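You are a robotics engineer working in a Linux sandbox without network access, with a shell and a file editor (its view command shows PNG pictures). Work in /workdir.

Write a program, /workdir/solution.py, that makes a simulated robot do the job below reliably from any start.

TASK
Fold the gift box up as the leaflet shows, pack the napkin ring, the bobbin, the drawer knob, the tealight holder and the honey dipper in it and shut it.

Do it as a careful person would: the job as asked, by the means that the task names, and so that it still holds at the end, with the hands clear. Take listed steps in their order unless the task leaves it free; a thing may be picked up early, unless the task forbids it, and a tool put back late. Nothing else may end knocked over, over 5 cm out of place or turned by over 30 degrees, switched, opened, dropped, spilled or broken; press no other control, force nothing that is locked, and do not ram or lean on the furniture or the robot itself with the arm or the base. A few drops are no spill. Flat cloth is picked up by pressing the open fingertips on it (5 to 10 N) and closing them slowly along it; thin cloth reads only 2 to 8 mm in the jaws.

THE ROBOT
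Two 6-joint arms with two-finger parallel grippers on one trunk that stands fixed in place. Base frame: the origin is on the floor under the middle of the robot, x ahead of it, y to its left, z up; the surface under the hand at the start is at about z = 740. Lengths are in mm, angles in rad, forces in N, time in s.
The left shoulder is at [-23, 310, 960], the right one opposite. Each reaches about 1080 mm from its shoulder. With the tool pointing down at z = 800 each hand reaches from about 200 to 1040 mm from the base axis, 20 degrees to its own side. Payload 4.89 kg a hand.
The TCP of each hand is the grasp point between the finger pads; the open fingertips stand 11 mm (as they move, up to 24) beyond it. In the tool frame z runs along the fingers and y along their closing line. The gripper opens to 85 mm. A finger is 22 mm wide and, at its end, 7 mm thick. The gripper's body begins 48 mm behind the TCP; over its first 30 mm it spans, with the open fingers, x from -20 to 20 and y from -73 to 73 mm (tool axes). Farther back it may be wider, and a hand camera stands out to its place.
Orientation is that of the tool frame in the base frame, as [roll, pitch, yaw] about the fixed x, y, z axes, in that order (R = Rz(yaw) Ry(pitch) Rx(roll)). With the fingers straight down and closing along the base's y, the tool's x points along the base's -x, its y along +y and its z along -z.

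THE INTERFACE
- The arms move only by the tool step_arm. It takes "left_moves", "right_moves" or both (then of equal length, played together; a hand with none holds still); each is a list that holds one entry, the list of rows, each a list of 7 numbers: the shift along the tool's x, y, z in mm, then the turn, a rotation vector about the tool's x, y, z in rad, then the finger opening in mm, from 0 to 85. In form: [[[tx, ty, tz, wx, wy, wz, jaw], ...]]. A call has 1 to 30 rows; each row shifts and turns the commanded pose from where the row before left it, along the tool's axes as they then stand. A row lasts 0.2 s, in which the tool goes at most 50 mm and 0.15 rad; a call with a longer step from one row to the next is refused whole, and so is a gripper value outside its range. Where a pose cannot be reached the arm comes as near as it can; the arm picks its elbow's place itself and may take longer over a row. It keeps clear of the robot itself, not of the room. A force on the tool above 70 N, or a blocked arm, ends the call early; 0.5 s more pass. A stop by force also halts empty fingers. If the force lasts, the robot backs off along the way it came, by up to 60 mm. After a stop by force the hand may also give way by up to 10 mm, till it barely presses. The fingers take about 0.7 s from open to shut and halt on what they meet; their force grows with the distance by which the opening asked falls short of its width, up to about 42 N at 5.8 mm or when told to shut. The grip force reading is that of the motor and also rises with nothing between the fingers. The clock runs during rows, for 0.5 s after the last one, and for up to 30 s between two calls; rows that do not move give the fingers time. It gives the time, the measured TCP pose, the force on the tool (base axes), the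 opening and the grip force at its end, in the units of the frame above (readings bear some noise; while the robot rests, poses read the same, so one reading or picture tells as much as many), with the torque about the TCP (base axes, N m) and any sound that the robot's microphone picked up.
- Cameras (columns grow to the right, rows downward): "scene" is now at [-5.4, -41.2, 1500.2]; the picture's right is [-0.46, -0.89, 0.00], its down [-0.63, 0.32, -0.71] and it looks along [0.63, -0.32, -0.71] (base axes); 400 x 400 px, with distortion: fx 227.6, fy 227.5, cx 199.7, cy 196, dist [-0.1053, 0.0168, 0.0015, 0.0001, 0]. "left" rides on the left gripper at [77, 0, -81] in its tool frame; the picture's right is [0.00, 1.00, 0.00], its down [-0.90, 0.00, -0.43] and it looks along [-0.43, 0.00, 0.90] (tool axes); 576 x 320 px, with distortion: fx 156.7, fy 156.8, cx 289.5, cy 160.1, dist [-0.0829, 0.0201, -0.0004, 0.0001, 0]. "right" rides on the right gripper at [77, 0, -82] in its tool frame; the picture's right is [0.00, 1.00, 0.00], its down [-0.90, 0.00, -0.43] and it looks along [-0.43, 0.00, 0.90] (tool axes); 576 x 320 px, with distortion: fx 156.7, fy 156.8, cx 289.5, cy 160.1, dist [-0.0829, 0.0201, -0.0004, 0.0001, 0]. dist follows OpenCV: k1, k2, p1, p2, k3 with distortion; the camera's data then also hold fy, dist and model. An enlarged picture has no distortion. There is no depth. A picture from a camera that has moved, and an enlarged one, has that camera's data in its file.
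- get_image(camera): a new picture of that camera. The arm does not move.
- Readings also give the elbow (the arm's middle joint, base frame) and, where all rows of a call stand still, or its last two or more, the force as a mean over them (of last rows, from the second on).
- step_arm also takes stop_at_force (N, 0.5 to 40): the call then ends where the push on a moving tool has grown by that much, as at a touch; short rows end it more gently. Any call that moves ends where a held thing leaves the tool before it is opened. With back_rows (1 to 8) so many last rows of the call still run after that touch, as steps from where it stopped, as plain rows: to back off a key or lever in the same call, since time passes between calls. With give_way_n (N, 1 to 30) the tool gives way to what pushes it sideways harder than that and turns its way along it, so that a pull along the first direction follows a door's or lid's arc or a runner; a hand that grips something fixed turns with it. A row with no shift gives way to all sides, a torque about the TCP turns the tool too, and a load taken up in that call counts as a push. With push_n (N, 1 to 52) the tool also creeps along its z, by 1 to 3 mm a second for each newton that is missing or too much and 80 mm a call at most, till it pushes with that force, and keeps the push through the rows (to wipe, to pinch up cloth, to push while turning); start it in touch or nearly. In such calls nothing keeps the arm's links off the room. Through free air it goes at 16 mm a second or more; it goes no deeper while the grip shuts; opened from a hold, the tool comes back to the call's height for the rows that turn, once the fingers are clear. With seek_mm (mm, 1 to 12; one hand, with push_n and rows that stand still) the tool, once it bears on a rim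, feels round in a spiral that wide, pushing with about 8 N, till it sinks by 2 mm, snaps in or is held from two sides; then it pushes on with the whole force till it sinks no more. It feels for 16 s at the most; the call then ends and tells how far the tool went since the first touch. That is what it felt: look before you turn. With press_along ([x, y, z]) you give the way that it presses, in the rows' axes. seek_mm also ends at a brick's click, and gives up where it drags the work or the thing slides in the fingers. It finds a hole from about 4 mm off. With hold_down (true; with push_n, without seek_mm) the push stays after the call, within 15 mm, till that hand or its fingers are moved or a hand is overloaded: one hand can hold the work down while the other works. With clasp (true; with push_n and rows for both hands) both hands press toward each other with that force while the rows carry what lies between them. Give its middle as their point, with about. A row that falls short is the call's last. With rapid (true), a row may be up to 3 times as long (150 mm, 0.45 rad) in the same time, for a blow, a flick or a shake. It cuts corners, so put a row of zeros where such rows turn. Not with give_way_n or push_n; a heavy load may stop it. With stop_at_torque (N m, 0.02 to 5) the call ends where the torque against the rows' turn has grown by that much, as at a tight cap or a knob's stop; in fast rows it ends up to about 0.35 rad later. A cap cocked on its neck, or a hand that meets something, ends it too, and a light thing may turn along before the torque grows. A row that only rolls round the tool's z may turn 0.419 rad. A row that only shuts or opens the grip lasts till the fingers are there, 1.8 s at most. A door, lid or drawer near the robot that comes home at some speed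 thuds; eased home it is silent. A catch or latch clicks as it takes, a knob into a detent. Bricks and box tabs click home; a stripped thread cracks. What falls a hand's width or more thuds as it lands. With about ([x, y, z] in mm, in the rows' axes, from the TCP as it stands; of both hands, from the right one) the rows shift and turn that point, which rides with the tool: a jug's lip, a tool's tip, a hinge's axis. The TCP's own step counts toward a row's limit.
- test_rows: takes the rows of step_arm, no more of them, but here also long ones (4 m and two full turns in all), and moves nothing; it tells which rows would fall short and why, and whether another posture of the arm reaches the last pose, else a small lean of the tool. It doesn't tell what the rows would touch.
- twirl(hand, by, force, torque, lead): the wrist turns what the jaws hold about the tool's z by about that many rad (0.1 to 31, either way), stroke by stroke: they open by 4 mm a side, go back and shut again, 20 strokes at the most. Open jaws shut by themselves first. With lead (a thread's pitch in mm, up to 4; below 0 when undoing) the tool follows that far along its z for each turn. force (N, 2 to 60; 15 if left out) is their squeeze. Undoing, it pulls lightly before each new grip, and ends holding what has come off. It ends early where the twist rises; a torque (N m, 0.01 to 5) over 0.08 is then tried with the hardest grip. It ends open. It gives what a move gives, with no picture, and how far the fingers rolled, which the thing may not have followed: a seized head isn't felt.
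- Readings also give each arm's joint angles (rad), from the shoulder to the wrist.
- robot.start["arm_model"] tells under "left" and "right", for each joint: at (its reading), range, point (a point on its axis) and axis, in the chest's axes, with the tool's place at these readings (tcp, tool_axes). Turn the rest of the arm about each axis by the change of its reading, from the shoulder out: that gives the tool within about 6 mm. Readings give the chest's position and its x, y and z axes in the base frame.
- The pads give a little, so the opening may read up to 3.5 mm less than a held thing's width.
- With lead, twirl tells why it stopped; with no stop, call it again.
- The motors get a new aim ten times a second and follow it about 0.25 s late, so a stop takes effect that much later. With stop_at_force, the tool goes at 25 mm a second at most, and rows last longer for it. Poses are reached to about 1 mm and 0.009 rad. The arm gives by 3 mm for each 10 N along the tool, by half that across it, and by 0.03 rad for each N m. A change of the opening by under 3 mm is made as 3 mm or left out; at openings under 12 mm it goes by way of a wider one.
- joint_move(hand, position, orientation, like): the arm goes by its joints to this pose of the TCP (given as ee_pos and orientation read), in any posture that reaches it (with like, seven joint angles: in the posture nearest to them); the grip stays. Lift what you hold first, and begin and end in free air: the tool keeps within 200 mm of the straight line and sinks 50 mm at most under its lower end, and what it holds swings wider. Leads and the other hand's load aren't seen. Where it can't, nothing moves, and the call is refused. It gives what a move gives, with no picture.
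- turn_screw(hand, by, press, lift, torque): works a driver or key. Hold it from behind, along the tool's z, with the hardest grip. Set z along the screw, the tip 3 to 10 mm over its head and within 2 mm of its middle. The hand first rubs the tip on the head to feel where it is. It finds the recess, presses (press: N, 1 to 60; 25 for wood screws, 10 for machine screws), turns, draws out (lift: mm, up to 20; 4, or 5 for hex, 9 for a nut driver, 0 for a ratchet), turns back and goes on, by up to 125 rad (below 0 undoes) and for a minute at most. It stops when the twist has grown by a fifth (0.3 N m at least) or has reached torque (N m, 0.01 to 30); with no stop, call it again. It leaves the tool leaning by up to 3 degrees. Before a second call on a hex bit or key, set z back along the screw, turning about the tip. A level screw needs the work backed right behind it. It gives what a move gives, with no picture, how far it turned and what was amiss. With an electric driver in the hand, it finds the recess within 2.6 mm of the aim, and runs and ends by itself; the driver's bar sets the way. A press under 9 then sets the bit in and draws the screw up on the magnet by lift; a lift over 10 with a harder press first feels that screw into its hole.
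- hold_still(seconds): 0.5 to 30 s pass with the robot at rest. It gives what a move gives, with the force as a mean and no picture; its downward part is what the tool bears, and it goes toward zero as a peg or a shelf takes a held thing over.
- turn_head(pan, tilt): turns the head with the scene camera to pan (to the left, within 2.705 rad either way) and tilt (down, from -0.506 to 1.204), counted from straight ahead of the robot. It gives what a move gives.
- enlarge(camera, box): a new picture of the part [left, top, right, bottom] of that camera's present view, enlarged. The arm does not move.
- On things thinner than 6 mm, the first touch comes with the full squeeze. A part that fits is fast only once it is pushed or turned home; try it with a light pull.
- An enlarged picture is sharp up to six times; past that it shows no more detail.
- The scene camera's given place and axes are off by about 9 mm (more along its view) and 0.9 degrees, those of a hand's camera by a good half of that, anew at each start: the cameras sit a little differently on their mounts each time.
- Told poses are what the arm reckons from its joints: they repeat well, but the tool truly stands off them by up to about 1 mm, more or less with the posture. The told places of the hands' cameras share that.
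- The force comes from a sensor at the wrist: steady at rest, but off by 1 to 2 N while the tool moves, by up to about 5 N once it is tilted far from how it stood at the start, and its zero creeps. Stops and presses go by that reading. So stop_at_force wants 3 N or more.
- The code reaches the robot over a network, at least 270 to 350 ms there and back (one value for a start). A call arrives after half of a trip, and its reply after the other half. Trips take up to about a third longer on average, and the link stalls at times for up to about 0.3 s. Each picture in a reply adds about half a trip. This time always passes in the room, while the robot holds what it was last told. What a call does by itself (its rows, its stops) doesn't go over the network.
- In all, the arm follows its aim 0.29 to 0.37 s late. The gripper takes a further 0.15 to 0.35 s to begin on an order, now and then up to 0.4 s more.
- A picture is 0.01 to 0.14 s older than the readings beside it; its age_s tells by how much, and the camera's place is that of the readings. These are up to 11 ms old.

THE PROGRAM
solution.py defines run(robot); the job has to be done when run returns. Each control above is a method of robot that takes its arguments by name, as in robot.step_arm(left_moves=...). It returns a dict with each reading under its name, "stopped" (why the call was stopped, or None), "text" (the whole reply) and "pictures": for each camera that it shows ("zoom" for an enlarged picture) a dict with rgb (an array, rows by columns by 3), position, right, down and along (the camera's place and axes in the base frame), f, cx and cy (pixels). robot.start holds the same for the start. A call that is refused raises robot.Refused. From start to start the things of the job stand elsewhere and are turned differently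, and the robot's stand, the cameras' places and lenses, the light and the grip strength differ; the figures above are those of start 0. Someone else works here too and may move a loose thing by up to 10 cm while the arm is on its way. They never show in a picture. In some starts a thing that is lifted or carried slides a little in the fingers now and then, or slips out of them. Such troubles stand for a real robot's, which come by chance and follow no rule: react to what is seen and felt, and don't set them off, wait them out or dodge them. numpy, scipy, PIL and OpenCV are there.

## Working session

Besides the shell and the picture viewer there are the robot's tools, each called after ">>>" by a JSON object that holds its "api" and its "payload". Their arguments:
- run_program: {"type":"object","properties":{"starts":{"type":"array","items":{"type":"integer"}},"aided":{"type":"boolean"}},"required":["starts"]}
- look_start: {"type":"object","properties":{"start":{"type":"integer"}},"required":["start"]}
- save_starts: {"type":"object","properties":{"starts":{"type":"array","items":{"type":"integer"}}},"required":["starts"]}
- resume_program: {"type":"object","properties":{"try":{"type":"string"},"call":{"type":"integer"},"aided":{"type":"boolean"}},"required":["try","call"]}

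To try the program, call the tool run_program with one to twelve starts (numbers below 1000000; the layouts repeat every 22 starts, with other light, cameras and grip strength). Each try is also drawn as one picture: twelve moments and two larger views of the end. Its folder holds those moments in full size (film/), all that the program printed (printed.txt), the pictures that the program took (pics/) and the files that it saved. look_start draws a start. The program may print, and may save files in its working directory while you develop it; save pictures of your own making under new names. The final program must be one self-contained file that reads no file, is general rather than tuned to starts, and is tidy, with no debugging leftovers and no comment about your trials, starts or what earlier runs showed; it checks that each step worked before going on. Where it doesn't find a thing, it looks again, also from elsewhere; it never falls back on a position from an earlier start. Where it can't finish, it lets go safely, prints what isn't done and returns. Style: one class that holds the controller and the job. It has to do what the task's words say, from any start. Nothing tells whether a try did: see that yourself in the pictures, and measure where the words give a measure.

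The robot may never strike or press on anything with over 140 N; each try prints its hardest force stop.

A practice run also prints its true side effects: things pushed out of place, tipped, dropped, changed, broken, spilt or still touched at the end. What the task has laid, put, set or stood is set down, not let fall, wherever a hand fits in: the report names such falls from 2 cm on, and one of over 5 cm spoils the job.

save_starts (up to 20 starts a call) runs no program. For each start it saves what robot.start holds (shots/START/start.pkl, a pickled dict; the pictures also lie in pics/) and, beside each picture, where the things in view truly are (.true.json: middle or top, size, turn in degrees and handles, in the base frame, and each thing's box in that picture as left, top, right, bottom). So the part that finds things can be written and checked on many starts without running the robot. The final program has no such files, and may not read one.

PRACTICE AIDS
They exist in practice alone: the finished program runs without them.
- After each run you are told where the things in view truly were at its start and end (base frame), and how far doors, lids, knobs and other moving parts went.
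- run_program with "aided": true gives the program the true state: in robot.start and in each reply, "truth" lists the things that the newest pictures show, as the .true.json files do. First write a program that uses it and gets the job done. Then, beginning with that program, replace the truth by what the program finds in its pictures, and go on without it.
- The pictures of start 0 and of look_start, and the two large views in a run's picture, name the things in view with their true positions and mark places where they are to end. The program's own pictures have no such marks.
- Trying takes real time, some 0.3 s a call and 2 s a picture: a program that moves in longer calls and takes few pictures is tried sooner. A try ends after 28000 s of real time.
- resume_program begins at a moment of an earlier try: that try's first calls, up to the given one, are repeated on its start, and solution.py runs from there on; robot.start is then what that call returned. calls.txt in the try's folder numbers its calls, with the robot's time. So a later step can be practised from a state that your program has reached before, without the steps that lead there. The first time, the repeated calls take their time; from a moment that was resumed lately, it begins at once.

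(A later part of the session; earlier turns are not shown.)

```bash
cd /workdir/src; cat a_head.py b_motion.py
```

```text
"""Folds a mailer box from its flat blank, packs five wooden things in it and shuts it.

Lengths are in mm. The box's frame has its origin under the middle of the base, x toward the right
side (away from the robot), y toward the lid and z up. A pose is (TCP, tool axes, opening).
"""
import functools
import itertools
import re

import cv2
import numpy as np
from scipy.optimize import linear_sum_assignment
from scipy.spatial.transform import Rotation

HANDS = ("left", "right")
OTHER = {"left": "right", "right": "left"}
SIDE = {"left": -1, "right": 1}
X, Y, UP = np.eye(3)
JOINT_LOW = np.array([-2.967, -1.658, 0.035, -1.152, 0.3, -3.054])
JOINT_HIGH = np.array([2.967, 1.955, 2.862, 4.765, 2.85, 3.054])
TIP = 23.8      # from the TCP to the end of the shut fingers
CARD = 3.0
CAMERA, SIGHT = np.array([77, 0, -81]), np.array([-0.1, 0, 0.995])    # a hand's camera and the middle of its clear view
FRAMING = {"left": [60, 0, 516, 253], "right": [60, 0, 516, 253], "scene": [20, 20, 380, 380]}
# The views of the flat blank for each hand: where along it, from how far, which way, and the way of the picture's width.
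SURVEY = ((90, 400, (0, 0, -1), (0, 1, 0)), (-120, 330, (0, 0, -1), (0, -1, 0)), (100, 230, (0.5, 0, -1), (0, -1, 0)))


def mirrored(outline):
    return [(-x, y) for x, y in outline]


def symmetric(half):
    return half + mirrored(half)[::-1]


# The blank: for each panel its parent, a point of its crease, the way it lies from there, and its outline.
FRONT_EAR = [(100.2, -98), (100.2, -158.3), (132.6, -158.3), (142.7, -139), (142.7, -98)]
BACK_EAR = [(100.2, 98), (100.2, 154), (132.6, 154), (142.7, 134.5), (142.7, 98)]
WALL = [(96.5, -98), (144.6, -98), (144.6, 98), (96.5, 98)]
WING = [(92, 156), (107, 162.5), (121, 177), (132.2, 199.5), (132.2, 321.5), (92, 336.5)]
PANELS = {
    "base": (None, (0, 0), (0, 1), symmetric([(96.5, -101.7), (96.5, 101.7)])),
    "right side": ("base", (96.5, 0), (1, 0), WALL),
    "left side": ("base", (-96.5, 0), (-1, 0), mirrored(WALL)),
    "right front ear": ("right side", (120, -98), (0, -1), FRONT_EAR),
    "left front ear": ("left side", (-120, -98), (0, -1), mirrored(FRONT_EAR)),
    "right back ear": ("right side", (120, 98), (0, 1), BACK_EAR),
    "left back ear": ("left side", (-120, 98), (0, 1), mirrored(BACK_EAR)),
    "front wall": ("base", (0, -101.7), (0, -1), symmetric([(96.5, -101.7), (96.5, -149.5)])),
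    "wall top": ("front wall", (0, -149.5), (0, -1), symmetric([(93.5, -149.5), (93.5, -156.2)])),
    "inner wall": ("wall top", (0, -156.2), (0, -1), symmetric([(93.5, -156.2), (91.4, -202.8)])),
    "back wall": ("base", (0, 101.7), (0, 1), symmetric([(96.5, 101.7), (96.5, 149.6)])),
    "lid": ("back wall", (0, 149.6), (0, 1), symmetric([(92, 149.6), (92, 342.6)])),
    "right lid wing": ("lid", (92, 250), (1, 0), WING),
    "left lid wing": ("lid", (-92, 250), (-1, 0), mirrored(WING)),
    "lid flap": ("lid", (0, 342.6), (0, 1), symmetric([(87, 342.6), (76.5, 383)])),
}
# The folds in their order: how far each is bent, for how many seconds, and the least angle at which it has to come to rest.
FOLDS = {"right side": (176, 10, 82), "left side": (176, 10, 82), "right front ear": (145, 0, 55), "left front ear": (145, 0, 55),
         "right back ear": (162, 0, 55), "left back ear": (162, 0, 55), "front wall": (140, 4, 82),
         "right lid wing": (180, 1, 90), "lid flap": (135, 0, 52), "left lid wing": (180, 1, 90), "back wall": (102, 3, 27)}
# The things to pack, in that order: length, width, brightness and warmth of colour, and the place for each in the box.
THINGS = {"honey dipper": (123, 23, 310, 0.19), "tealight holder": (55, 55, 350, 0.18), "napkin ring": (44, 44, 235, 0.26),
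          "bobbin": (33, 33, 450, 0.11), "drawer knob": (34, 34, 215, 0.12)}
SLOTS = {"honey dipper": (0, 64), "tealight holder": (-42, 10), "napkin ring": (42, 12), "bobbin": (-28, -46), "drawer knob": (36, -44)}
# Pivots along the blank, each with the point of its right edge to push on while that is flat and once it is raised.
SWINGS = {286: ((142.7, -120), (102, -75)), 360: ((144.6, -60), (102, -60)), -100: ((132.2, 300), (97, 300))}
# Where the holding hand may press, by the part of the box.
BASE_SPOTS = list(itertools.product((-50, -20, 20, 50), (-70, -25, 25, 70)))
REAR_SPOTS = list(itertools.product((-40, 0, 40), (20, 50, 75)))
FRONT_SPOTS = list(itertools.product((-40, 0, 40), (-45, -15)))
LID_SPOTS = list(itertools.product((-50, -20, 20, 50), (185, 225, 265, 305)))


class Trouble(Exception):
    """A step could not be done."""


class Astray(Trouble):
    """The box does not seem to be where it was."""


def unit(v):
    v = np.asarray(v, float)
    return v / np.linalg.norm(v, axis=-1, keepdims=True)


def sin(degrees):
    return np.sin(np.radians(degrees))


def cos(degrees):
    return np.cos(np.radians(degrees))


def level(heading):
    return np.array([cos(heading), sin(heading), 0])


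def heading_of(v):
    return np.degrees(np.arctan2(v[1], v[0]))


def wrapped(degrees):
    return (degrees + 180) % 360 - 180


def turn(axis, degrees):
    return Rotation.from_rotvec(np.asarray(axis, float) * np.radians(degrees)).as_matrix()


def tool_axes(z, x=None, y=None):
    """Tool axes with the fingers along z, and x or y as near as can be to the one given."""
    z = unit(z)
    x = unit(np.cross(y, z)) if x is None else unit(x - z * (x @ z))
    return np.column_stack([x, np.cross(z, x), z])


def leaning(heading, tilt, spin=0):
    """Tool axes for a hand that leans toward a heading; at spin 0 its camera is on top."""
    toward = level(heading)
    return tool_axes(-cos(tilt) * UP - sin(tilt) * toward, x=sin(tilt) * UP - cos(tilt) * toward) @ turn(UP, spin)


def tip_length(jaw):
    return np.interp(jaw, [0, 20, 40, 60, 72, 85], [TIP, 24.1, 22.7, 18.9, 15.5, 10.8])


def touching(point, axes, way=-UP):
    """The pose in which the shut fingers' foremost edge, seen along way, is at the point."""
    corner = axes @ (np.clip(5 * way @ axes, -1, 1) * [11, 7, 0] + [0, 0, TIP])
    return point - corner, axes, 0


def contact(pose):
    """Where shut fingers in this pose touch a level face."""
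    return 2 * pose[0] - touching(pose[0], pose[1])[0]


def shifted(pose, shift):
    return (pose[0] + shift, *pose[1:])


def hover(pose, height=75):
    """The pose lifted until the fingertips are that high over the table."""
    place, axes, jaw = pose
    tip = place[2] + tip_length(jaw) * axes[2, 2] - 11 * abs(axes[2, 0]) - (7 + jaw / 2) * abs(axes[2, 1])
    return shifted(pose, max(0, height - tip) * UP)


def crease_of(name, folds=None, along=0):
    """A point of a panel's crease, the way the panel lies when unfolded and the way it folds to."""
    parent, point, way, _ = PANELS[name]
    rotation, shift = panel_frames(folds or {})[parent]
    point = np.array([*point + along * np.abs(way[::-1]), CARD / 2])
    return rotation @ point + shift, rotation @ [*way, 0], rotation @ UP


def pushing(crease, radius, angles, axes):
    """Poses in which shut fingers bear on a panel's outer face as it stands at these angles."""
    point, out, up = crease
    normals = [cos(a) * up - sin(a) * out for a in angles]
    return [touching(point + radius * (cos(a) * out + sin(a) * up) - CARD / 2 * normal, axes, normal)
            for a, normal in zip(angles, normals)]


def beside(crease, axes, far, high):
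    """The pose of upright shut fingers whose inner lower edge is so far out from a crease and so high."""
    return crease[0] + crease[1] * (far + 11) + UP * (high + TIP), axes, 0


def astride(crease, way, far, high, lean, jaw):
    """The pose in which the outer fingertip is so far out from the front wall's crease and so high."""
    point, out, _ = crease
    across, along = UP * sin(lean) - out * cos(lean), -out * sin(lean) - UP * cos(lean)
    return point + out * far + UP * high + across * jaw / 2 - along * tip_length(jaw), tool_axes(along, y=way * across), jaw


def nipping(crease, way, inside, high, lean):
    """The pose in which the outer finger holds the front wall upright and the inner fingertip is at that place."""
    jaw = (inside + 1) / cos(lean) if lean > 0 else (inside + 1) * cos(lean) + (high - 48.5) * sin(lean)
    return astride(crease, way, jaw * cos(lean) - inside, high - jaw * sin(lean), lean, jaw)


def rolled(crease, way, angle):
    """The nipping pose in which the inner wall is rolled over by that angle."""
    inside, high = 6.7 + 36 * sin(angle) - 1.5 * cos(angle), 48.5 + 36 * cos(angle) + 1.5 * sin(angle)
    return nipping(crease, way, inside, high, np.interp(angle, [70, 150], [40, -10]))


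def between(start, poses, step):
    """The poses with others between them, so that no row is longer than step."""
    path = []
    for pose in poses:
        twist = Rotation.from_matrix(start[1].T @ pose[1]).as_rotvec()
        rows = max(1, int(np.ceil(max(np.linalg.norm(pose[0] - start[0]) / step, np.linalg.norm(twist) / 0.14))))
        for k in np.arange(1, rows + 1) / rows:
            path.append((start[0] + k * (pose[0] - start[0]), start[1] @ Rotation.from_rotvec(k * twist).as_matrix(), pose[2]))
        start = pose
    return path


def panel_frames(folds):
    """For each panel the turn and shift that take it from the flat blank to its place in the box's frame."""
    frames = {None: (np.eye(3), np.zeros(3))}
    for name, (parent, crease, way, _) in PANELS.items():
        rotation, shift = frames[parent]
        own = turn([way[1], -way[0], 0], folds.get(name, 0))
        crease = np.array([*crease, CARD / 2])
        frames[name] = rotation @ own, shift + rotation @ (crease - own @ crease)
    return frames


def outline_of(name, frames, height=CARD / 2):
    rotation, shift = frames[name]
    return np.array([(x, y, height) for x, y in PANELS[name][3]]) @ rotation.T + shift


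def shoulder(hand):
    return np.array([60.0, -420.0 * SIDE[hand], 960.0])


def joints_for(hand, poses):
    """Joint angles with the elbow up for each pose; NaN where it is out of reach."""
    side = SIDE[hand]
    place, axes = np.array([p[0] for p in poses]), np.array([p[1] for p in poses])
    along = axes[:, :, 2]
    wrist = place - 242 * along - shoulder(hand)
    with np.errstate(invalid="ignore"):
        pan = np.arctan2(wrist[:, 1], wrist[:, 0]) - np.arcsin(134 * side / np.hypot(wrist[:, 0], wrist[:, 1]))
        out = np.outer(np.cos(pan), X) + np.outer(np.sin(pan), Y)
        across = np.cross(UP, out)
        link = unit(np.cross(along, across))
        far, high = ((wrist - 100 * link) * out).sum(1), (wrist - 100 * link)[:, 2]
        elbow = np.arccos((far ** 2 + high ** 2 - 425 ** 2 - 392 ** 2) / (2 * 425 * 392))
    lift = np.arctan2(far, high) - np.arctan2(392 * np.sin(elbow), 425 + 392 * np.cos(elbow))
    pitch = (lift + elbow + np.arctan2(link[:, 2], (link * out).sum(1)) + 1.3) % (2 * np.pi) - 1.3
    yaw = np.arccos(np.clip(side * (along * across).sum(1), -1, 1))
    roll = side * np.arctan2((link * axes[:, :, 1]).sum(1), -(link * axes[:, :, 0]).sum(1))
    return np.column_stack([side * pan, lift, elbow, pitch, yaw, roll])


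RADII = np.array([60, 50, 55, 38, 40, 40, 40, 40, 27, 24, 19, 16, 16, 11, 11], float)
GRIPPER, FINGERS = 7, 13    # where these parts begin among an arm's capsules


def arm_shape(hand, q, jaw=0):
    """TCP, tool axes and the ends of the capsules that enclose the arm, for each row of joint angles."""
    side, q = SIDE[hand], np.atleast_2d(q)[:, :, None]
    out = np.cos(side * q[:, 0]) * X + np.sin(side * q[:, 0]) * Y
    across = side * np.cross(UP, out)
    upper, fore = (np.sin(a) * out + np.cos(a) * UP for a in (q[:, 1], q[:, 1] + q[:, 2]))
    pitch = q[:, 3] - q[:, 1] - q[:, 2]
    link = np.cos(pitch) * out + np.sin(pitch) * UP
    z = np.cos(q[:, 4]) * across + np.sin(q[:, 4]) * (np.sin(pitch) * out - np.cos(pitch) * UP)
    x = side * np.cross(link, z) * np.sin(q[:, 5]) - link * np.cos(q[:, 5])
    y = np.cross(z, x)
    root = shoulder(hand) + 138 * across
    elbow = root - 131 * across + 425 * upper
    first = elbow + 392 * fore
    second = first + 127 * across
    wrist = second + 100 * link
    tcp = wrist + 242 * z
    half, tip = np.reshape(jaw, (-1, 1)) / 2, np.reshape(tip_length(jaw), (-1, 1))

    def at(a, b, c):
        return tcp + a * x + b * y + c * z
    ends = [(root - 100 * across, root + 20 * across), (root, root + 400 * upper),
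            (elbow + 20 * across, elbow + 140 * across), (elbow, first), (first - 20 * across, second),
            (second - 10 * link, wrist + 10 * link), (wrist - 20 * z, wrist + 100 * z),
            (at(0, 0, -142), at(0, 0, -88)), (at(45, 0, -108), at(81, 0, -99)),
            (at(-38, -12, -106), at(-38, 12, -106)), (at(0, -47, -66), at(0, 47, -66))]
    ends += [(at(0, k * (half + 14), tip - 47), at(0, k * (48 + half / 4), -62)) for k in (-1, 1)]
    ends += [(at(0, k * (half + 1), tip - 10), at(0, k * (half + 6), tip - 40)) for k in (-1, 1)]
    return tcp, np.stack([x, y, z], -1), np.array(ends).transpose(2, 0, 1, 3)


def gaps(ends, radii, others, other_radii):
    """Least gap between two sets of capsules, (..., n, 2, 3) and (..., m, 2, 3)."""
    a, b = ends[..., :, None, :, :], others[..., None, :, :, :]
    u, v, w = a[..., 1, :] - a[..., 0, :], b[..., 1, :] - b[..., 0, :], a[..., 0, :] - b[..., 0, :]
    uu, vv, uv, uw, vw = (np.einsum("...i,...i", p, q) for p, q in ((u, u), (v, v), (u, v), (u, w), (v, w)))
    s = np.clip((uv * vw - uw * vv) / (uu * vv - uv * uv + 1e-3), 0, 1)
    t = np.clip((uv * s + vw) / (vv + 1e-6), 0, 1)
    s = np.clip((uv * t - uw) / (uu + 1e-6), 0, 1)
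    apart = np.linalg.norm(w + u * s[..., None] - v * t[..., None], axis=-1)
    return (apart - radii[:, None] - other_radii).min((-1, -2))




def joint_course(hand, stops):
    """Joint angles, row by row, through joint-space stops, easing in and out of each leg."""
    rows = []
    for a, b in zip(stops, stops[1:]):
        tcp, axes, _ = arm_shape(hand, np.linspace(a, b, 9))
        twist = Rotation.from_matrix(axes[:-1].transpose(0, 2, 1) @ axes[1:]).magnitude().max()
        span = 8 * max(np.linalg.norm(np.diff(tcp, axis=0), axis=1).max() / 100, twist / 0.42)
        count = int(np.ceil(max(1.25 * span, np.sqrt(4 * span), 1)))
        speed = np.minimum(1, 5 * np.minimum(np.arange(count) + 0.5, np.arange(count)[::-1] + 0.5) / count)
        rows += list(a + np.outer(np.cumsum(speed) / speed.sum(), b - a))
    return np.array(rows)


LOOKING = [leaning(*angles) for angles in itertools.product(range(0, 360, 30), (0, 15, 30, 45, 60), range(0, 360, 45))]
HOLDING = [leaning(*angles) for angles in itertools.product(range(0, 360, 20), (25, 35, 45), (0, 35, -35, 90, -90, 180))]




class GiftBoxJob:
    """The controller of both arms, what it knows of the table, and the job."""

    def __init__(self, robot):
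        self.robot = robot
        self.reading = robot.start
        self.origin, self.axes = 740 * UP, np.eye(3)
        self.folds = dict.fromkeys(PANELS, 0.0)
        self.aim = {hand: self.base_pose(hand) for hand in HANDS}
< truncated lines 321-348 >
....axes

    def joints(self, hand, poses=None):
        return joints_for(hand, [self.to_base(pose) for pose in poses or [self.pose(hand)]])

    def resync(self, hand):
        self.aim[hand] = (*self.base_pose(hand)[:2], self.aim[hand][2])

    def call(self, control, **arguments):
        reply = getattr(self.robot, control)(**arguments)
        if "left_ee_pos" in reply:
            self.reading = reply
        self.clicks += reply["text"].count("click")
        return reply

    def play(self, paths, **options):
        """Sends one row for each pose of each hand's path; returns why the robot stopped, if it did."""
        length = max(map(len, paths.values()))
        paths = {hand: path + path[-1:] * (length - len(path)) for hand, path in paths.items()}
        if self.holder in paths:
            self.holder = None
        first = 0
        while first < length:
            moves = {}
            for hand, path in paths.items():
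                rows = []
                for pose in map(self.to_base, path[first:first + 30]):
                    place, axes, _ = self.aim[hand]
                    twist = Rotation.from_matrix(axes.T @ pose[1]).as_rotvec()
                    rows.append([float(v) for v in (*(pose[0] - place) @ axes, *twist, pose[2])])
                    self.aim[hand] = pose
                moves[hand + "_moves"] = [rows]
            reply = self.call("step_arm", **moves, **options)
            stop = reply["stopped"] or ""
            short = re.search(r"row (\d+): [^;]*; short by ([\d.]+) mm and ([\d.]+) rad", reply["text"])
            if not stop and not short:
                first += 30
                continue
            for hand in paths:
                self.resync(hand)
            if "passed its limit" in stop or "blocked" in stop:
                raise Trouble("a hand ran into something")
            if short and (float(short[2]) > 15 or float(short[3]) > 0.12):
                raise Trouble("a hand could not reach its place")
            if "left the tool" in stop and not options.get("rapid"):
                first += int(re.search(r"row (\d+)", stop)[1]) - 1
            elif short and "force" not in stop:
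                first = 1 + min(range(first + int(short[1]) - 1, min(first + 30, length)),
                                key=lambda k: sum(np.linalg.norm(path[k][0] - self.pose(hand)[0]) for hand, path in paths.items()))
            else:
                return stop
            for hand, path in paths.items():
                lead = between(self.aimed(hand), path[first:first + 1], 12)[:-1]
                if lead:
                    self.play({hand: lead})
        return None

    def stroke(self, hand, *legs, **options):
        """Moves a hand along legs, each the longest row and then the poses to go through."""
        path = [self.aimed(hand)]
        for step, *poses in legs:
            path += between(path[-1], poses, step)
        return self.play({hand: path[1:]}, **options)

    # ----- keeping clear -----

    def obstacles(self, *states, without=None):
        """Capsules around the things and along the edges of raised panels, also in further states of the folds."""
        ends = [np.zeros((2, 3))]
        for state in ({}, *states):
            frames = panel_frames({**self.folds, **state})
            for name in PANELS:
                corners = outline_of(name, frames)
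                if corners[:, 2].max() > 8:
                    corners = corners @ self.axes.T + self.origin
                    ends += list(np.stack([corners, np.roll(corners, 1, 0)], 1))
                    if name == "lid":
                        ends += [corners[[0, 2]], corners[[1, 3]]]
        capsules = [(edge, 2) for edge in np.unique(np.round(ends), axis=0)]
        capsules += [capsule_of(name, *place) for name, place in self.things.items() if name != without]
        return np.array([c[0] for c in capsules]), np.array([c[1] for c in capsules])

    def room(self, q, ends, obstacles=None):
        """How far each posture stays from joint stops, the arm itself, its stand, the table and what is on it."""
        high = ends[..., 2] - self.origin[2]
        stand = np.maximum(ends[..., 0] - 160, ends[..., 2] - 797) - RADII[:, None]
        rooms = [400 * np.minimum(q - JOINT_LOW, JOINT_HIGH - q).min(1), 100 * q[:, 2] ** 2 - 3,
                 stand[:, 3:].min((1, 2)), (high - RADII[:, None])[:, :FINGERS - 2].min((1, 2)),
                 gaps(ends[:, 6:11], RADII[6:11], ends[:, [0, 1, 3]], RADII[[0, 1, 3]])]
        if self.clutter is not None:
            away = sample(self.clutter, cell_of(np.nan_to_num(ends)).reshape(len(q), -1, 2), 500).reshape(high.shape)
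            rooms.append((np.maximum(0.87 * away + 0.5 * np.maximum(high - 30, 0), high - 330) - RADII[:, None]).min((1, 2)))
        if obstacles is not None:
            rooms.append(gaps(ends[:, GRIPPER:], RADII[GRIPPER:], *obstacles))
        return np.nan_to_num(np.min(rooms, 0), nan=-99)

    def postures(self, hand, poses, obstacles=None):
        """Joint angles, shape and room of an arm for each pose."""
        q = self.joints(hand, poses)
        shapes = arm_shape(hand, q, [pose[2] for pose in poses])[2]
        return q, shapes, self.room(q, shapes, obstacles)

    def workable(self, hand, ways, obstacles=None):
        """For each way (a list of poses) that a hand can follow: its index, shapes, room and the travel to its start."""
        found, now = [], self.joints(hand)[0]
        q, shapes, rooms = self.postures(hand, [pose for way in ways for pose in way], obstacles)
        for index, rows in enumerate(np.split(np.arange(len(q)), np.cumsum([len(way) for way in ways])[:-1])):
            if rooms[rows].min() > 0 and np.abs(np.diff(q[rows], axis=0)).max(initial=0) < 2:
                effort = np.abs(q[rows[0]] - now).max() + self.whim * self.dice.random()
                found.append((index, shapes[rows], rooms[rows].min(), effort))
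        return found

    def choose(self, ways, costs):
        """The hand and the way of working alone that leave the most room for the least cost and travel."""
        scores, obstacles = [], self.obstacles()
        for hand in HANDS:
            clear = {index: room for index, _, room, _ in self.workable(hand, [way[:2] for way in ways], obstacles)}
            scores += [(min(room, clear[index], 24) - effort - costs[index], hand, index)
                       for index, _, room, effort in self.workable(hand, ways) if index in clear]
        if not scores:
            raise Trouble("neither hand can work there")
        return max(scores)[1:]

    def is_free(self, courses, standing, jaws, obstacles, margin=34):
        """Whether the hands can follow these courses at the same time while the rest stand as given."""
        length = max(map(len, courses.values()))
        shapes, least = {}, []
        for hand in HANDS:
            q = np.vstack([standing[hand], *courses.get(hand, [])])
            q = np.column_stack([np.interp(np.arange(0, length + 0.1, 1 / 3), range(len(q)), c) for c in q.T])
            shapes[hand] = arm_shape(hand, q, jaws[hand])[2]
            if hand in courses:
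                tips = shapes[hand][:, FINGERS:, 0, 2].min(1) - self.origin[2] - 45
                least.append((np.minimum(self.room(q, shapes[hand], obstacles), tips), min(14, 0.7 * margin)))
        least.append((gaps(shapes["left"], RADII, shapes["right"], RADII), margin))
        return all(room.min() >= min(wanted, room[0] - 2, room[-1] - 2) for room, wanted in least)

    def route(self, hand, standing, goal, jaws, obstacles, margin):
        """A free course for one hand: straight, by way of one other posture, or backing off at both ends."""
        start = standing[hand]
        middle = (start + goal) / 2
        ways = [[start, goal]]
        detours = [np.array([pan, -back, 0.3 * back, -0.7 * back, 0, 0]) for back in (0.2, 0.45, 0.8) for pan in (0, -0.3, -0.7, 0.3)]
        ways += [[start, np.r_[(middle + detour)[:5], blend[5]], goal] for detour in detours for blend in (middle, start, goal)]
        backs = [np.array([pan, -back, 1.6 * back, 0.6 * back, 0, 0]) for back in (0.15, 0.4) for pan in (0, -0.25)] + detours[:4]
        ways += [way for back in backs for way in ([start, goal + back, goal], [start, start + back, goal], [start, start + back, goal + back, goal])]
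        for way in ways:
            course = joint_course(hand, way)
            if self.is_free({hand: course}, standing, jaws, obstacles, margin):
                return course
        return None

    def resting(self, hand):
        """A pose high on the hand's own side, out of the other hand's way."""
        return self.to_box((np.array([400, -560.0 * SIDE[hand], 1130]), tool_axes(-UP, y=Y), self.aim[hand][2]))

    def travel(self, goals):
        """Takes hands through free air to their goal poses, together where they can."""
        if self.holder in goals:
            self.let_go()
        obstacles = self.obstacles()
        jaws = {hand: max(self.aim[hand][2], goals.get(hand, self.aim[hand])[2]) for hand in HANDS}
        start = {hand: self.joints(hand)[0] for hand in HANDS}
        ends = {hand: self.joints(hand, [pose])[0] for hand, pose in goals.items()}
        if any(np.isnan(q).any() for q in ends.values()):
            raise Trouble("a place is out of reach")
        stages = [{hand: joint_course(hand, [start[hand], q]) for hand, q in ends.items()}]
        if not self.is_free(stages[0], start, jaws, obstacles) or self.meet({**start, **ends}, jaws):
            orders = [[(hand, ends[hand]) for hand in order] for order in itertools.permutations(ends)]
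            for hand in HANDS:
                if hand != self.holder and OTHER[hand] in ends:
                    aside = (hand, self.joints(hand, [self.resting(hand)])[0])
                    orders.append([aside, (OTHER[hand], ends[OTHER[hand]])] + [(hand, ends.get(hand))] * (hand in ends))
            for margin, order in itertools.product((34, 12), orders):
                standing, stages = dict(start), []
                for hand, q in order:
                    course = self.route(hand, standing, q, jaws, obstacles, margin)
                    standing[hand] = q
                    if course is None or self.meet(standing, jaws):
                        break
                    stages.append({hand: course})
                else:
                    break
            else:
                raise Trouble("there is no free way for the arms")
        for stage in stages:
            paths = {}
            for hand, course in stage.items():
                tcp, axes, _ = arm_shape(hand, np.vstack([course, course[-1]]))
                paths[hand] = [self.to_box((*pose, goals.get(hand, self.aim[hand])[2])) for pose in zip(tcp, axes)]
            stop = self.play(paths, rapid=True)
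            if stop:
                raise Trouble("a move was stopped: " + stop)
            for hand in stage:
                if np.linalg.norm(self.base_pose(hand)[0] - self.aim[hand][0]) > 2:
                    self.resync(hand)

    @staticmethod
    def meet(standing, jaws):
        left, right = (arm_shape(hand, standing[hand], jaws[hand])[2] for hand in HANDS)
        return gaps(left, RADII, right, RADII)[0] < 0

    # ----- one hand holds, the other works -----

    def let_go(self):
        """Lifts the hands that are down at the box."""
        for hand in sorted(HANDS, key=lambda hand: hand == self.holder):
            if hover(self.pose(hand), 70)[0][2] > self.pose(hand)[0][2]:
                self.resync(hand)
                self.stroke(hand, (30, hover(self.aimed(hand), 85)))
                self.resync(hand)

    def lower(self, hand, *poses):
        """Takes a hand down gently through poses in which it should touch nothing."""
        if self.stroke(hand, (5, *poses), stop_at_force=8):
            raise Trouble("something is in a hand's way")

    def press(self, hand, force):
        """Has a hand press down and go on pressing."""
        along = [float(v) for v in -UP @ self.aim[hand][1]]
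        for _ in range(3):
            self.play({hand: [self.aimed(hand)] * 4}, push_n=force, hold_down=True, press_along=along)
            self.resync(hand)
            self.holder = hand
            if self.force(hand)[2] > 0.5 * force - 3:
                return
        raise Trouble("the holding hand found nothing to press on")

    def plan(self, ways, costs, spots, sweeps):
        """Chooses a hand, a way for it to work (a list of poses) and a pose for the other hand to hold the box in."""
        best, obstacles = (0, None), self.obstacles(*sweeps)
        holds = [touching(np.array([*spot, CARD]), axes) for spot in spots for axes in HOLDING]
        for hand in HANDS:
            works, other = self.workable(hand, ways), OTHER[hand]
            q, shape, room = self.postures(other, holds)
            _, above, room_above = self.postures(other, [hover(pose, 85) for pose in holds])
            keep = np.flatnonzero(np.minimum(room, room_above) > 0)
            if not works or not len(keep):
                continue
            room = np.min([room[keep], room_above[keep], self.room(q[keep], shape[keep], obstacles) + 8], 0)
            effort = np.abs(q[keep] - self.joints(other)).max(1) + self.whim * self.dice.random(len(keep))
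            for index, work, work_room, work_effort in works:
                worth = 100 - effort - work_effort - costs[index]
                hopeful = np.flatnonzero((room > 0) & (worth + np.minimum(room, min(work_room, 24)) > best[0] + 0.5))
                if not len(hopeful):
                    continue
                apart = np.minimum(gaps(shape[keep[hopeful], None], RADII, work[None], RADII).min(1),
                                   gaps(above[keep[hopeful]], RADII, work[:1], RADII))
                least = np.minimum(np.minimum(room[hopeful], apart - 6), min(work_room, 24))
                score = np.where(least > 0, worth[hopeful] + least, 0)
                if score.max() > best[0]:
                    best = (score.max(), (hand, index, holds[keep[hopeful[score.argmax()]]]))
                    self.note = least[score.argmax()]
        if best[1] is None:
            raise Trouble("the two hands find no room to work together")
        return best[1]

    def set_up(self, way, options, spots, force, sweeps=(), cost=lambda option: 0):
        """Puts one hand down on the box and the other at the start of way(option); returns that hand and option."""
        ways = [way(option) for option in options]
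        hand, index, hold = self.plan(ways, [cost(option) for option in options], spots, sweeps)
        self.travel({hand: ways[index][0], OTHER[hand]: hover(hold, 85)})
        self.lower(OTHER[hand], hover(hold, 70), shifted(hold, 5 * UP))
        self.press(OTHER[hand], force)
        self.S('held')
        self.check_place()
        return hand, options[index]
```

```bash
cd /workdir/src; sed -n 1,48p b_motion.py; cat c_eyes.py
```

```text
class GiftBoxJob:
    """The controller of both arms, what it knows of the table, and the job."""

    def __init__(self, robot):
        self.robot = robot
        self.reading = robot.start
        self.origin, self.axes = 740 * UP, np.eye(3)
        self.folds = dict.fromkeys(PANELS, 0.0)
        self.aim = {hand: self.base_pose(hand) for hand in HANDS}
        self.holder = None
        self.mounts = {camera: np.zeros(6) for camera in (*HANDS, "scene")}
        self.edge, self.top, self.clutter = None, None, None
        self.things = {}
        self.clicks = 0
        self.settled, self.trusting = None, False
        self.whim, self.dice = 0, np.random.default_rng(0)    # after a failure the choice of postures is varied

    # ----- readings and moves -----

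    def to_base(self, pose):
        return self.origin + self.axes @ pose[0], self.axes @ pose[1], pose[2]

    def to_box(self, pose):
        return (pose[0] - self.origin) @ self.axes, self.axes.T @ pose[1], pose[2]

    def base_pose(self, hand):
        axes = Rotation.from_euler("xyz", self.reading[hand + "_orientation"]).as_matrix()
        return np.array(self.reading[hand + "_ee_pos"]), axes, float(np.clip(self.reading[hand + "_opening"], 0, 85))

    def pose(self, hand):
        return self.to_box(self.base_pose(hand))

    def aimed(self, hand):
        return self.to_box(self.aim[hand])

    def force(self, hand):
        return self.reading[hand + "_wrist_force"] @ self.axes

    def joints(self, hand, poses=None):
        return joints_for(hand, [self.to_base(pose) for pose in poses or [self.pose(hand)]])

    def resync(self, hand):
        self.aim[hand] = (*self.base_pose(hand)[:2], self.aim[hand][2])

    def call(self, control, **arguments):
        reply = getattr(self.robot, control)(**arguments)

    # ----- seeing -----

    def look(self, camera):
        """A picture with its camera's place, and the part of it that the arms leave clear."""
        picture = self.call("enlarge", camera=camera, box=FRAMING[camera])["pictures"]["zoom"]
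        view = {"camera": camera, "rgb": cv2.GaussianBlur(picture["rgb"].astype(np.float32), (0, 0), 0.7),
                "place": np.array(picture["position"]), "f": picture["f"], "centre": np.array([picture["cx"], picture["cy"]]),
                "axes": np.column_stack([picture[key] for key in ("right", "down", "along")])}
        solids = []
        for hand in HANDS:
            ends = arm_shape(hand, self.joints(hand), self.aim[hand][2] and self.reading[hand + "_opening"])[2][0]
            first = FINGERS - 2 if hand == camera else 0
            solids += [(pair[:, None] + (radius + 4) * AROUND).reshape(-1, 3) for pair, radius in zip(ends[first:], RADII[first:])]
        view["clear"] = 1 - shadow(view, self.mounts[camera], solids)
        return view

    def view_of(self, target, distance, sight=-UP, wide=None, hands=HANDS):
        """Takes a hand to where its camera sees target, as nearly as can be along sight, and looks."""
        poses = [(target - distance * axes @ SIGHT - axes @ CAMERA, axes, 85) for axes in LOOKING]
        costs = np.array([np.degrees(np.arccos(min(1, pose[1] @ SIGHT @ unit(sight)))) / 5 for pose in poses])
        costs += 0 if wide is None else np.array([4 - 4 * pose[1][:, 1] @ wide for pose in poses])
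        found, obstacles = [], self.obstacles()
        for hand in hands:
            q, shapes, room = self.postures(hand, poses, obstacles)
            room = np.minimum(room, shapes[:, FINGERS:, 0, 2].min(1) - self.origin[2] - 50)
            effort = np.abs(q - self.joints(hand)).max(1)
            found += [(costs[k] + effort[k], hand, k) for k in np.flatnonzero(room > 18)]
        for _, hand, k in sorted(found)[:6]:
            try:
                self.travel({hand: poses[k], OTHER[hand]: self.resting(OTHER[hand])})
                return self.look(hand)
            except Trouble:
                continue
        return None

    def frames(self, folds=None, origin=None, axes=None):
        """The panels' turns and shifts into the base frame."""
        origin, axes = (self.origin, self.axes) if origin is None else (origin, axes)
        return {name: (axes @ rotation, origin + axes @ shift) for name, (rotation, shift) in panel_frames(folds or self.folds).items()}

    def fit_box(self, views, loose=(), calibrate=False):
        """Fits the box's place and loose folds to its outline in the views; keeps them if the outline bears them out."""
        names = [name for name in PANELS if name in loose or abs(self.folds[name]) > 4]
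        cameras = sorted({view["camera"] for view in views})
        spread = np.r_[40, 40, 0.5 if calibrate else 0.01, 8, [8 if name in loose else 2.5 for name in names],
                       np.tile(np.repeat([5, 0.01] if calibrate else [1.3, 0.002], 3), len(cameras))]
        panels, points, _ = rim_points()

        def state(x):
            x = x * spread
            folds = {**self.folds, **{name: self.folds[name] + change for name, change in zip(names, x[4:])}}
            mounts = {**self.mounts, **{c: self.mounts[c] + change for c, change in zip(cameras, x[4 + len(names):].reshape(-1, 6))}}
            return folds, self.origin + x[:3], turn(UP, x[3]) @ self.axes, mounts

        def misses(x):
            *box, mounts = state(x)
            frames = self.frames(*box)
            return np.concatenate([((project(view, mounts[view["camera"]], placed(frames, panels[k], points[k])) - edge) * normals).sum(1)
                                   for view, (k, normals, edge, _) in zip(views, matches)])
        x = np.zeros(len(spread))
        for reach in (14, 8, 4, 3):
            *box, mounts = state(x)
            matches = [match_outline(view, mounts[view["camera"]], self.frames(*box), reach) for view in views]
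            miss = misses(x)
            slopes = np.column_stack([(misses(x + step) - miss) / 1e-3 for step in 1e-3 * np.eye(len(x))])
            for _ in range(5):
                weights = 0.3 / (1 + (miss / (0.25 * reach)) ** 2)
                certainty = slopes.T @ (slopes * weights[:, None]) + np.eye(len(x))
                step = np.linalg.solve(certainty, slopes.T @ (weights * miss) + x)
                x, miss = x - step, miss - slopes @ step
        doubt = spread * np.sqrt(np.diag(np.linalg.inv(certainty)))
        agreed = [(np.abs(part) < 1.3).sum() for part in np.split(miss, np.cumsum([len(m[0]) for m in matches])[:-1])]
        self.note = (list(zip(agreed, [m[3] for m in matches])), doubt[[0, 1, 3]], [doubt[4 + names.index(n)] for n in loose])
        if any(count < 0.55 * m[3] - 12 for count, m in zip(agreed, matches)) or sum(agreed) < 50 or (doubt[[0, 1, 3]] > [3, 3, 0.8]).any():
            return False
        folds, self.origin, self.axes, mounts = state(x)
        self.folds.update({name: folds[name] for name in loose})
        if calibrate:
            self.mounts = mounts
        return True

    def seek_box(self, views, span):
        """Finds the box afresh in the views, turned by up to span either way."""
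        for step in (4, 2):
            headings = heading_of(self.axes[:, 0]) + np.arange(-span, span + 1, step)
            share, origin, heading = search_box(views, self.mounts, self.folds, self.origin, headings)
            if share < 0.25:
                return False
            self.origin, self.axes, span = origin, turn(UP, heading), 4
        return True

    def corners(self):
        return outline_of("base", panel_frames({})) @ self.axes.T + self.origin

    def shift_from(self, corners):
        return np.linalg.norm(self.corners() - corners, axis=1).max()

    def check_place(self):
        """Makes sure that the hands' cameras show the box where it is thought to be."""
        place, before = (self.origin, self.axes), self.corners()
        there = self.trusting or self.fit_box([self.look(hand) for hand in HANDS]) and self.shift_from(before) < 8
        (self.origin, self.axes), self.trusting = place, False
        if not there:
            raise Astray("the box is not where it was")

    def inspect(self, guesses=(), y=80):
        """Looks down on the box, that far along it, for its place and the angles of the panels that are guessed."""
        self.let_go()
        for sight, distance in ((-UP, 300), (-UP, 400), (Y - 2 * UP, 380), (X - 2 * UP, 440), (-Y - 2 * UP, 380)):
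            view = self.view_of(y * Y, distance + 60 * (not guesses), sight, Y)
            for afresh in (False, True) * bool(view):
                self.folds.update(guesses)
                if afresh and not self.seek_box([view], 40):
                    break
                if guesses:
                    self.fit_box([view], guesses)
                for name in guesses:
                    self.folds[name] = self.scan_fold(view, name)
                if self.fit_box([view], guesses):
                    return
        raise Trouble("the box is not to be seen")

    def scan_fold(self, view, name):
        """The angle at which a panel best covers the card in a picture; an ear over the flat card shows by its darker face."""
        mount, light = self.mounts[view["camera"]], view["rgb"].sum(-1)
        card = np.clip((warmth(view["rgb"]) - 0.06) * 30, -1, 1) * view["clear"] * (light > 60)
        flat = [solid for other, solid in zip(PANELS, panel_solids(self.frames())) if other != name and np.ptp(solid[:, 2]) < 12]
        dark = np.clip((0.88 - light / cv2.morphologyEx(light + 1, cv2.MORPH_CLOSE, np.ones((25, 25)))) * 12, -1, 1)
        dark *= view["clear"] * shadow(view, mount, flat) * ("ear" in name)

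        def score(angle):
            solids = panel_solids(self.frames({**self.folds, name: angle}))
            own = shadow(view, mount, [solids[list(PANELS).index(name)]])
            return (shadow(view, mount, solids) * card).sum() + (own * dark).sum() - 0.5 * abs(angle - self.folds[name])
        return max(range(-72 if "ear" in name else 0, 130, 3), key=score)

    def survey(self):
        """Finds the blank, learns from it how the cameras sit, and maps the table."""
        self.origin = 700 * X + 740 * UP
        for pan in (None, 0.0, 0.7, -0.7):
            if pan is not None:
                self.travel({hand: self.resting(hand) for hand in HANDS})
                self.call("turn_head", pan=pan, tilt=0.75)
            glances = [self.look(camera) for camera in ("scene", *HANDS)]
            if not self.seek_box(glances, 180):
                continue
            views = []
            for hand, (y, distance, sight, wide) in itertools.product(HANDS, SURVEY):
                views.append(self.view_of(y * Y, distance, np.array(sight), np.array(wide), [hand]))
            views = [view for view in views if view] + [self.look("scene")]
            if self.seek_box(views, 40) and self.fit_box(views, calibrate=True):
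                self.map_table(views)
                along = np.cross(UP, self.edge[0])
                for far in (330, 560):    # the table where the lid will lie, and behind it
                    target = (self.workplace() + far * along + 40 * self.edge[0] - self.origin) @ self.axes
                    views += [view for view in [self.view_of(target, 400, wide=along @ self.axes)] if view]
                self.map_table(views)
                return self.find_things(THINGS, views)
        raise Trouble("the blank is not to be seen")

    def map_table(self, views):
        """Maps the table's front edge, its free top, and how far each place is from other things that stand on it."""
        apart = distance_from(footprint(self.folds, self.origin, self.axes))
        looks = bare_table([overhead(view, self.mounts[view["camera"]], self.origin[2]) for view in views], (apart > 20) & (apart < 150))
        bare = np.nansum(looks, 0) > 0.45 * np.isfinite(looks).sum(0)
        labels = cv2.connectedComponents(cv2.morphologyEx(bare.astype(np.uint8), cv2.MORPH_OPEN, disc(10)) | (apart < 16))[1]
        top = labels == labels[apart == 0][0]
        self.edge = normal, offset = strongest_edge(looks, (apart < 25) | (apart > 400) | (distance_from(top) > 20), np.arange(-80, 80, 0.5))
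        depth, along = GRID @ normal[:2] - offset, GRID @ np.cross(UP, normal)[:2]
        beyond = (depth < 8) | (along < np.percentile(along[top & (depth > 30)], 1) + 8)
        free = cv2.morphologyEx((top | beyond).astype(np.uint8), cv2.MORPH_CLOSE, disc(45))
        self.top = (free > 0) & ~beyond
        self.clutter = distance_from(1 - free) - distance_from(free)

    def spot_things(self, names, views, area):
        """The patches of wood in an area that the other things do not account for."""
        known = [capsule_of(name, *place) for name, place in self.things.items() if name not in names]
        return wooden_things(views, self.mounts, self.frames(), self.origin[2] + 13, area, known)

    def find_things(self, names, views=()):
        """Looks over the table until each of these things is found."""
        views, last = list(views), [self.thing(name)[0][:2] for name in names if name in self.things]
        self.things = {name: place for name, place in self.things.items() if name not in names}
        for x, y in (*last, (100, -330), (0, 0), (220, -330), (0, -450), (0, 330), (250, 0), (-100, -330)):
            views += [view for view in [self.view_of(np.array([x, y, 0]), 360)] if view]
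            patches = self.spot_things(names, views, distance_from(self.top) < 20)
            costs = np.array([[unlikeness(name, patch) + np.linalg.norm(patch["centre"] - self.origin) / 1000 for patch in patches] for name in names])
            rows, columns = linear_sum_assignment(costs)
            self.note = costs[rows, columns]; self.S('things %s' % self.note)
            if len(rows) == len(names) and costs[rows, columns].max() < 2.6 + 0.1 * len(views):
                self.things.update({name: (patches[k]["centre"], patches[k]["heading"]) for name, k in zip(names, columns)})
                return
        raise Trouble("not all the things are to be seen")

    def refind(self, name, views, reach=45):
        """Takes a thing's place from close views; returns how far it was from where it was thought to be."""
        centre, heading = self.things[name]
        patches = self.spot_things([name], views, np.linalg.norm(GRID - centre[:2], axis=-1) < reach + THINGS[name][0] / 2 + 12)
        costs = [unlikeness(name, patch) + np.linalg.norm(patch["centre"] - centre) / reach for patch in patches]
        self.note = costs
        if min(costs, default=9) > 3:
            return np.inf
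        patch = patches[np.argmin(costs)]
        self.things[name] = patch["centre"], patch["heading"]
        return np.linalg.norm(capsule_of(name, *self.things[name])[0][:, None] - capsule_of(name, centre, heading)[0], axis=-1).min(1).max()
```

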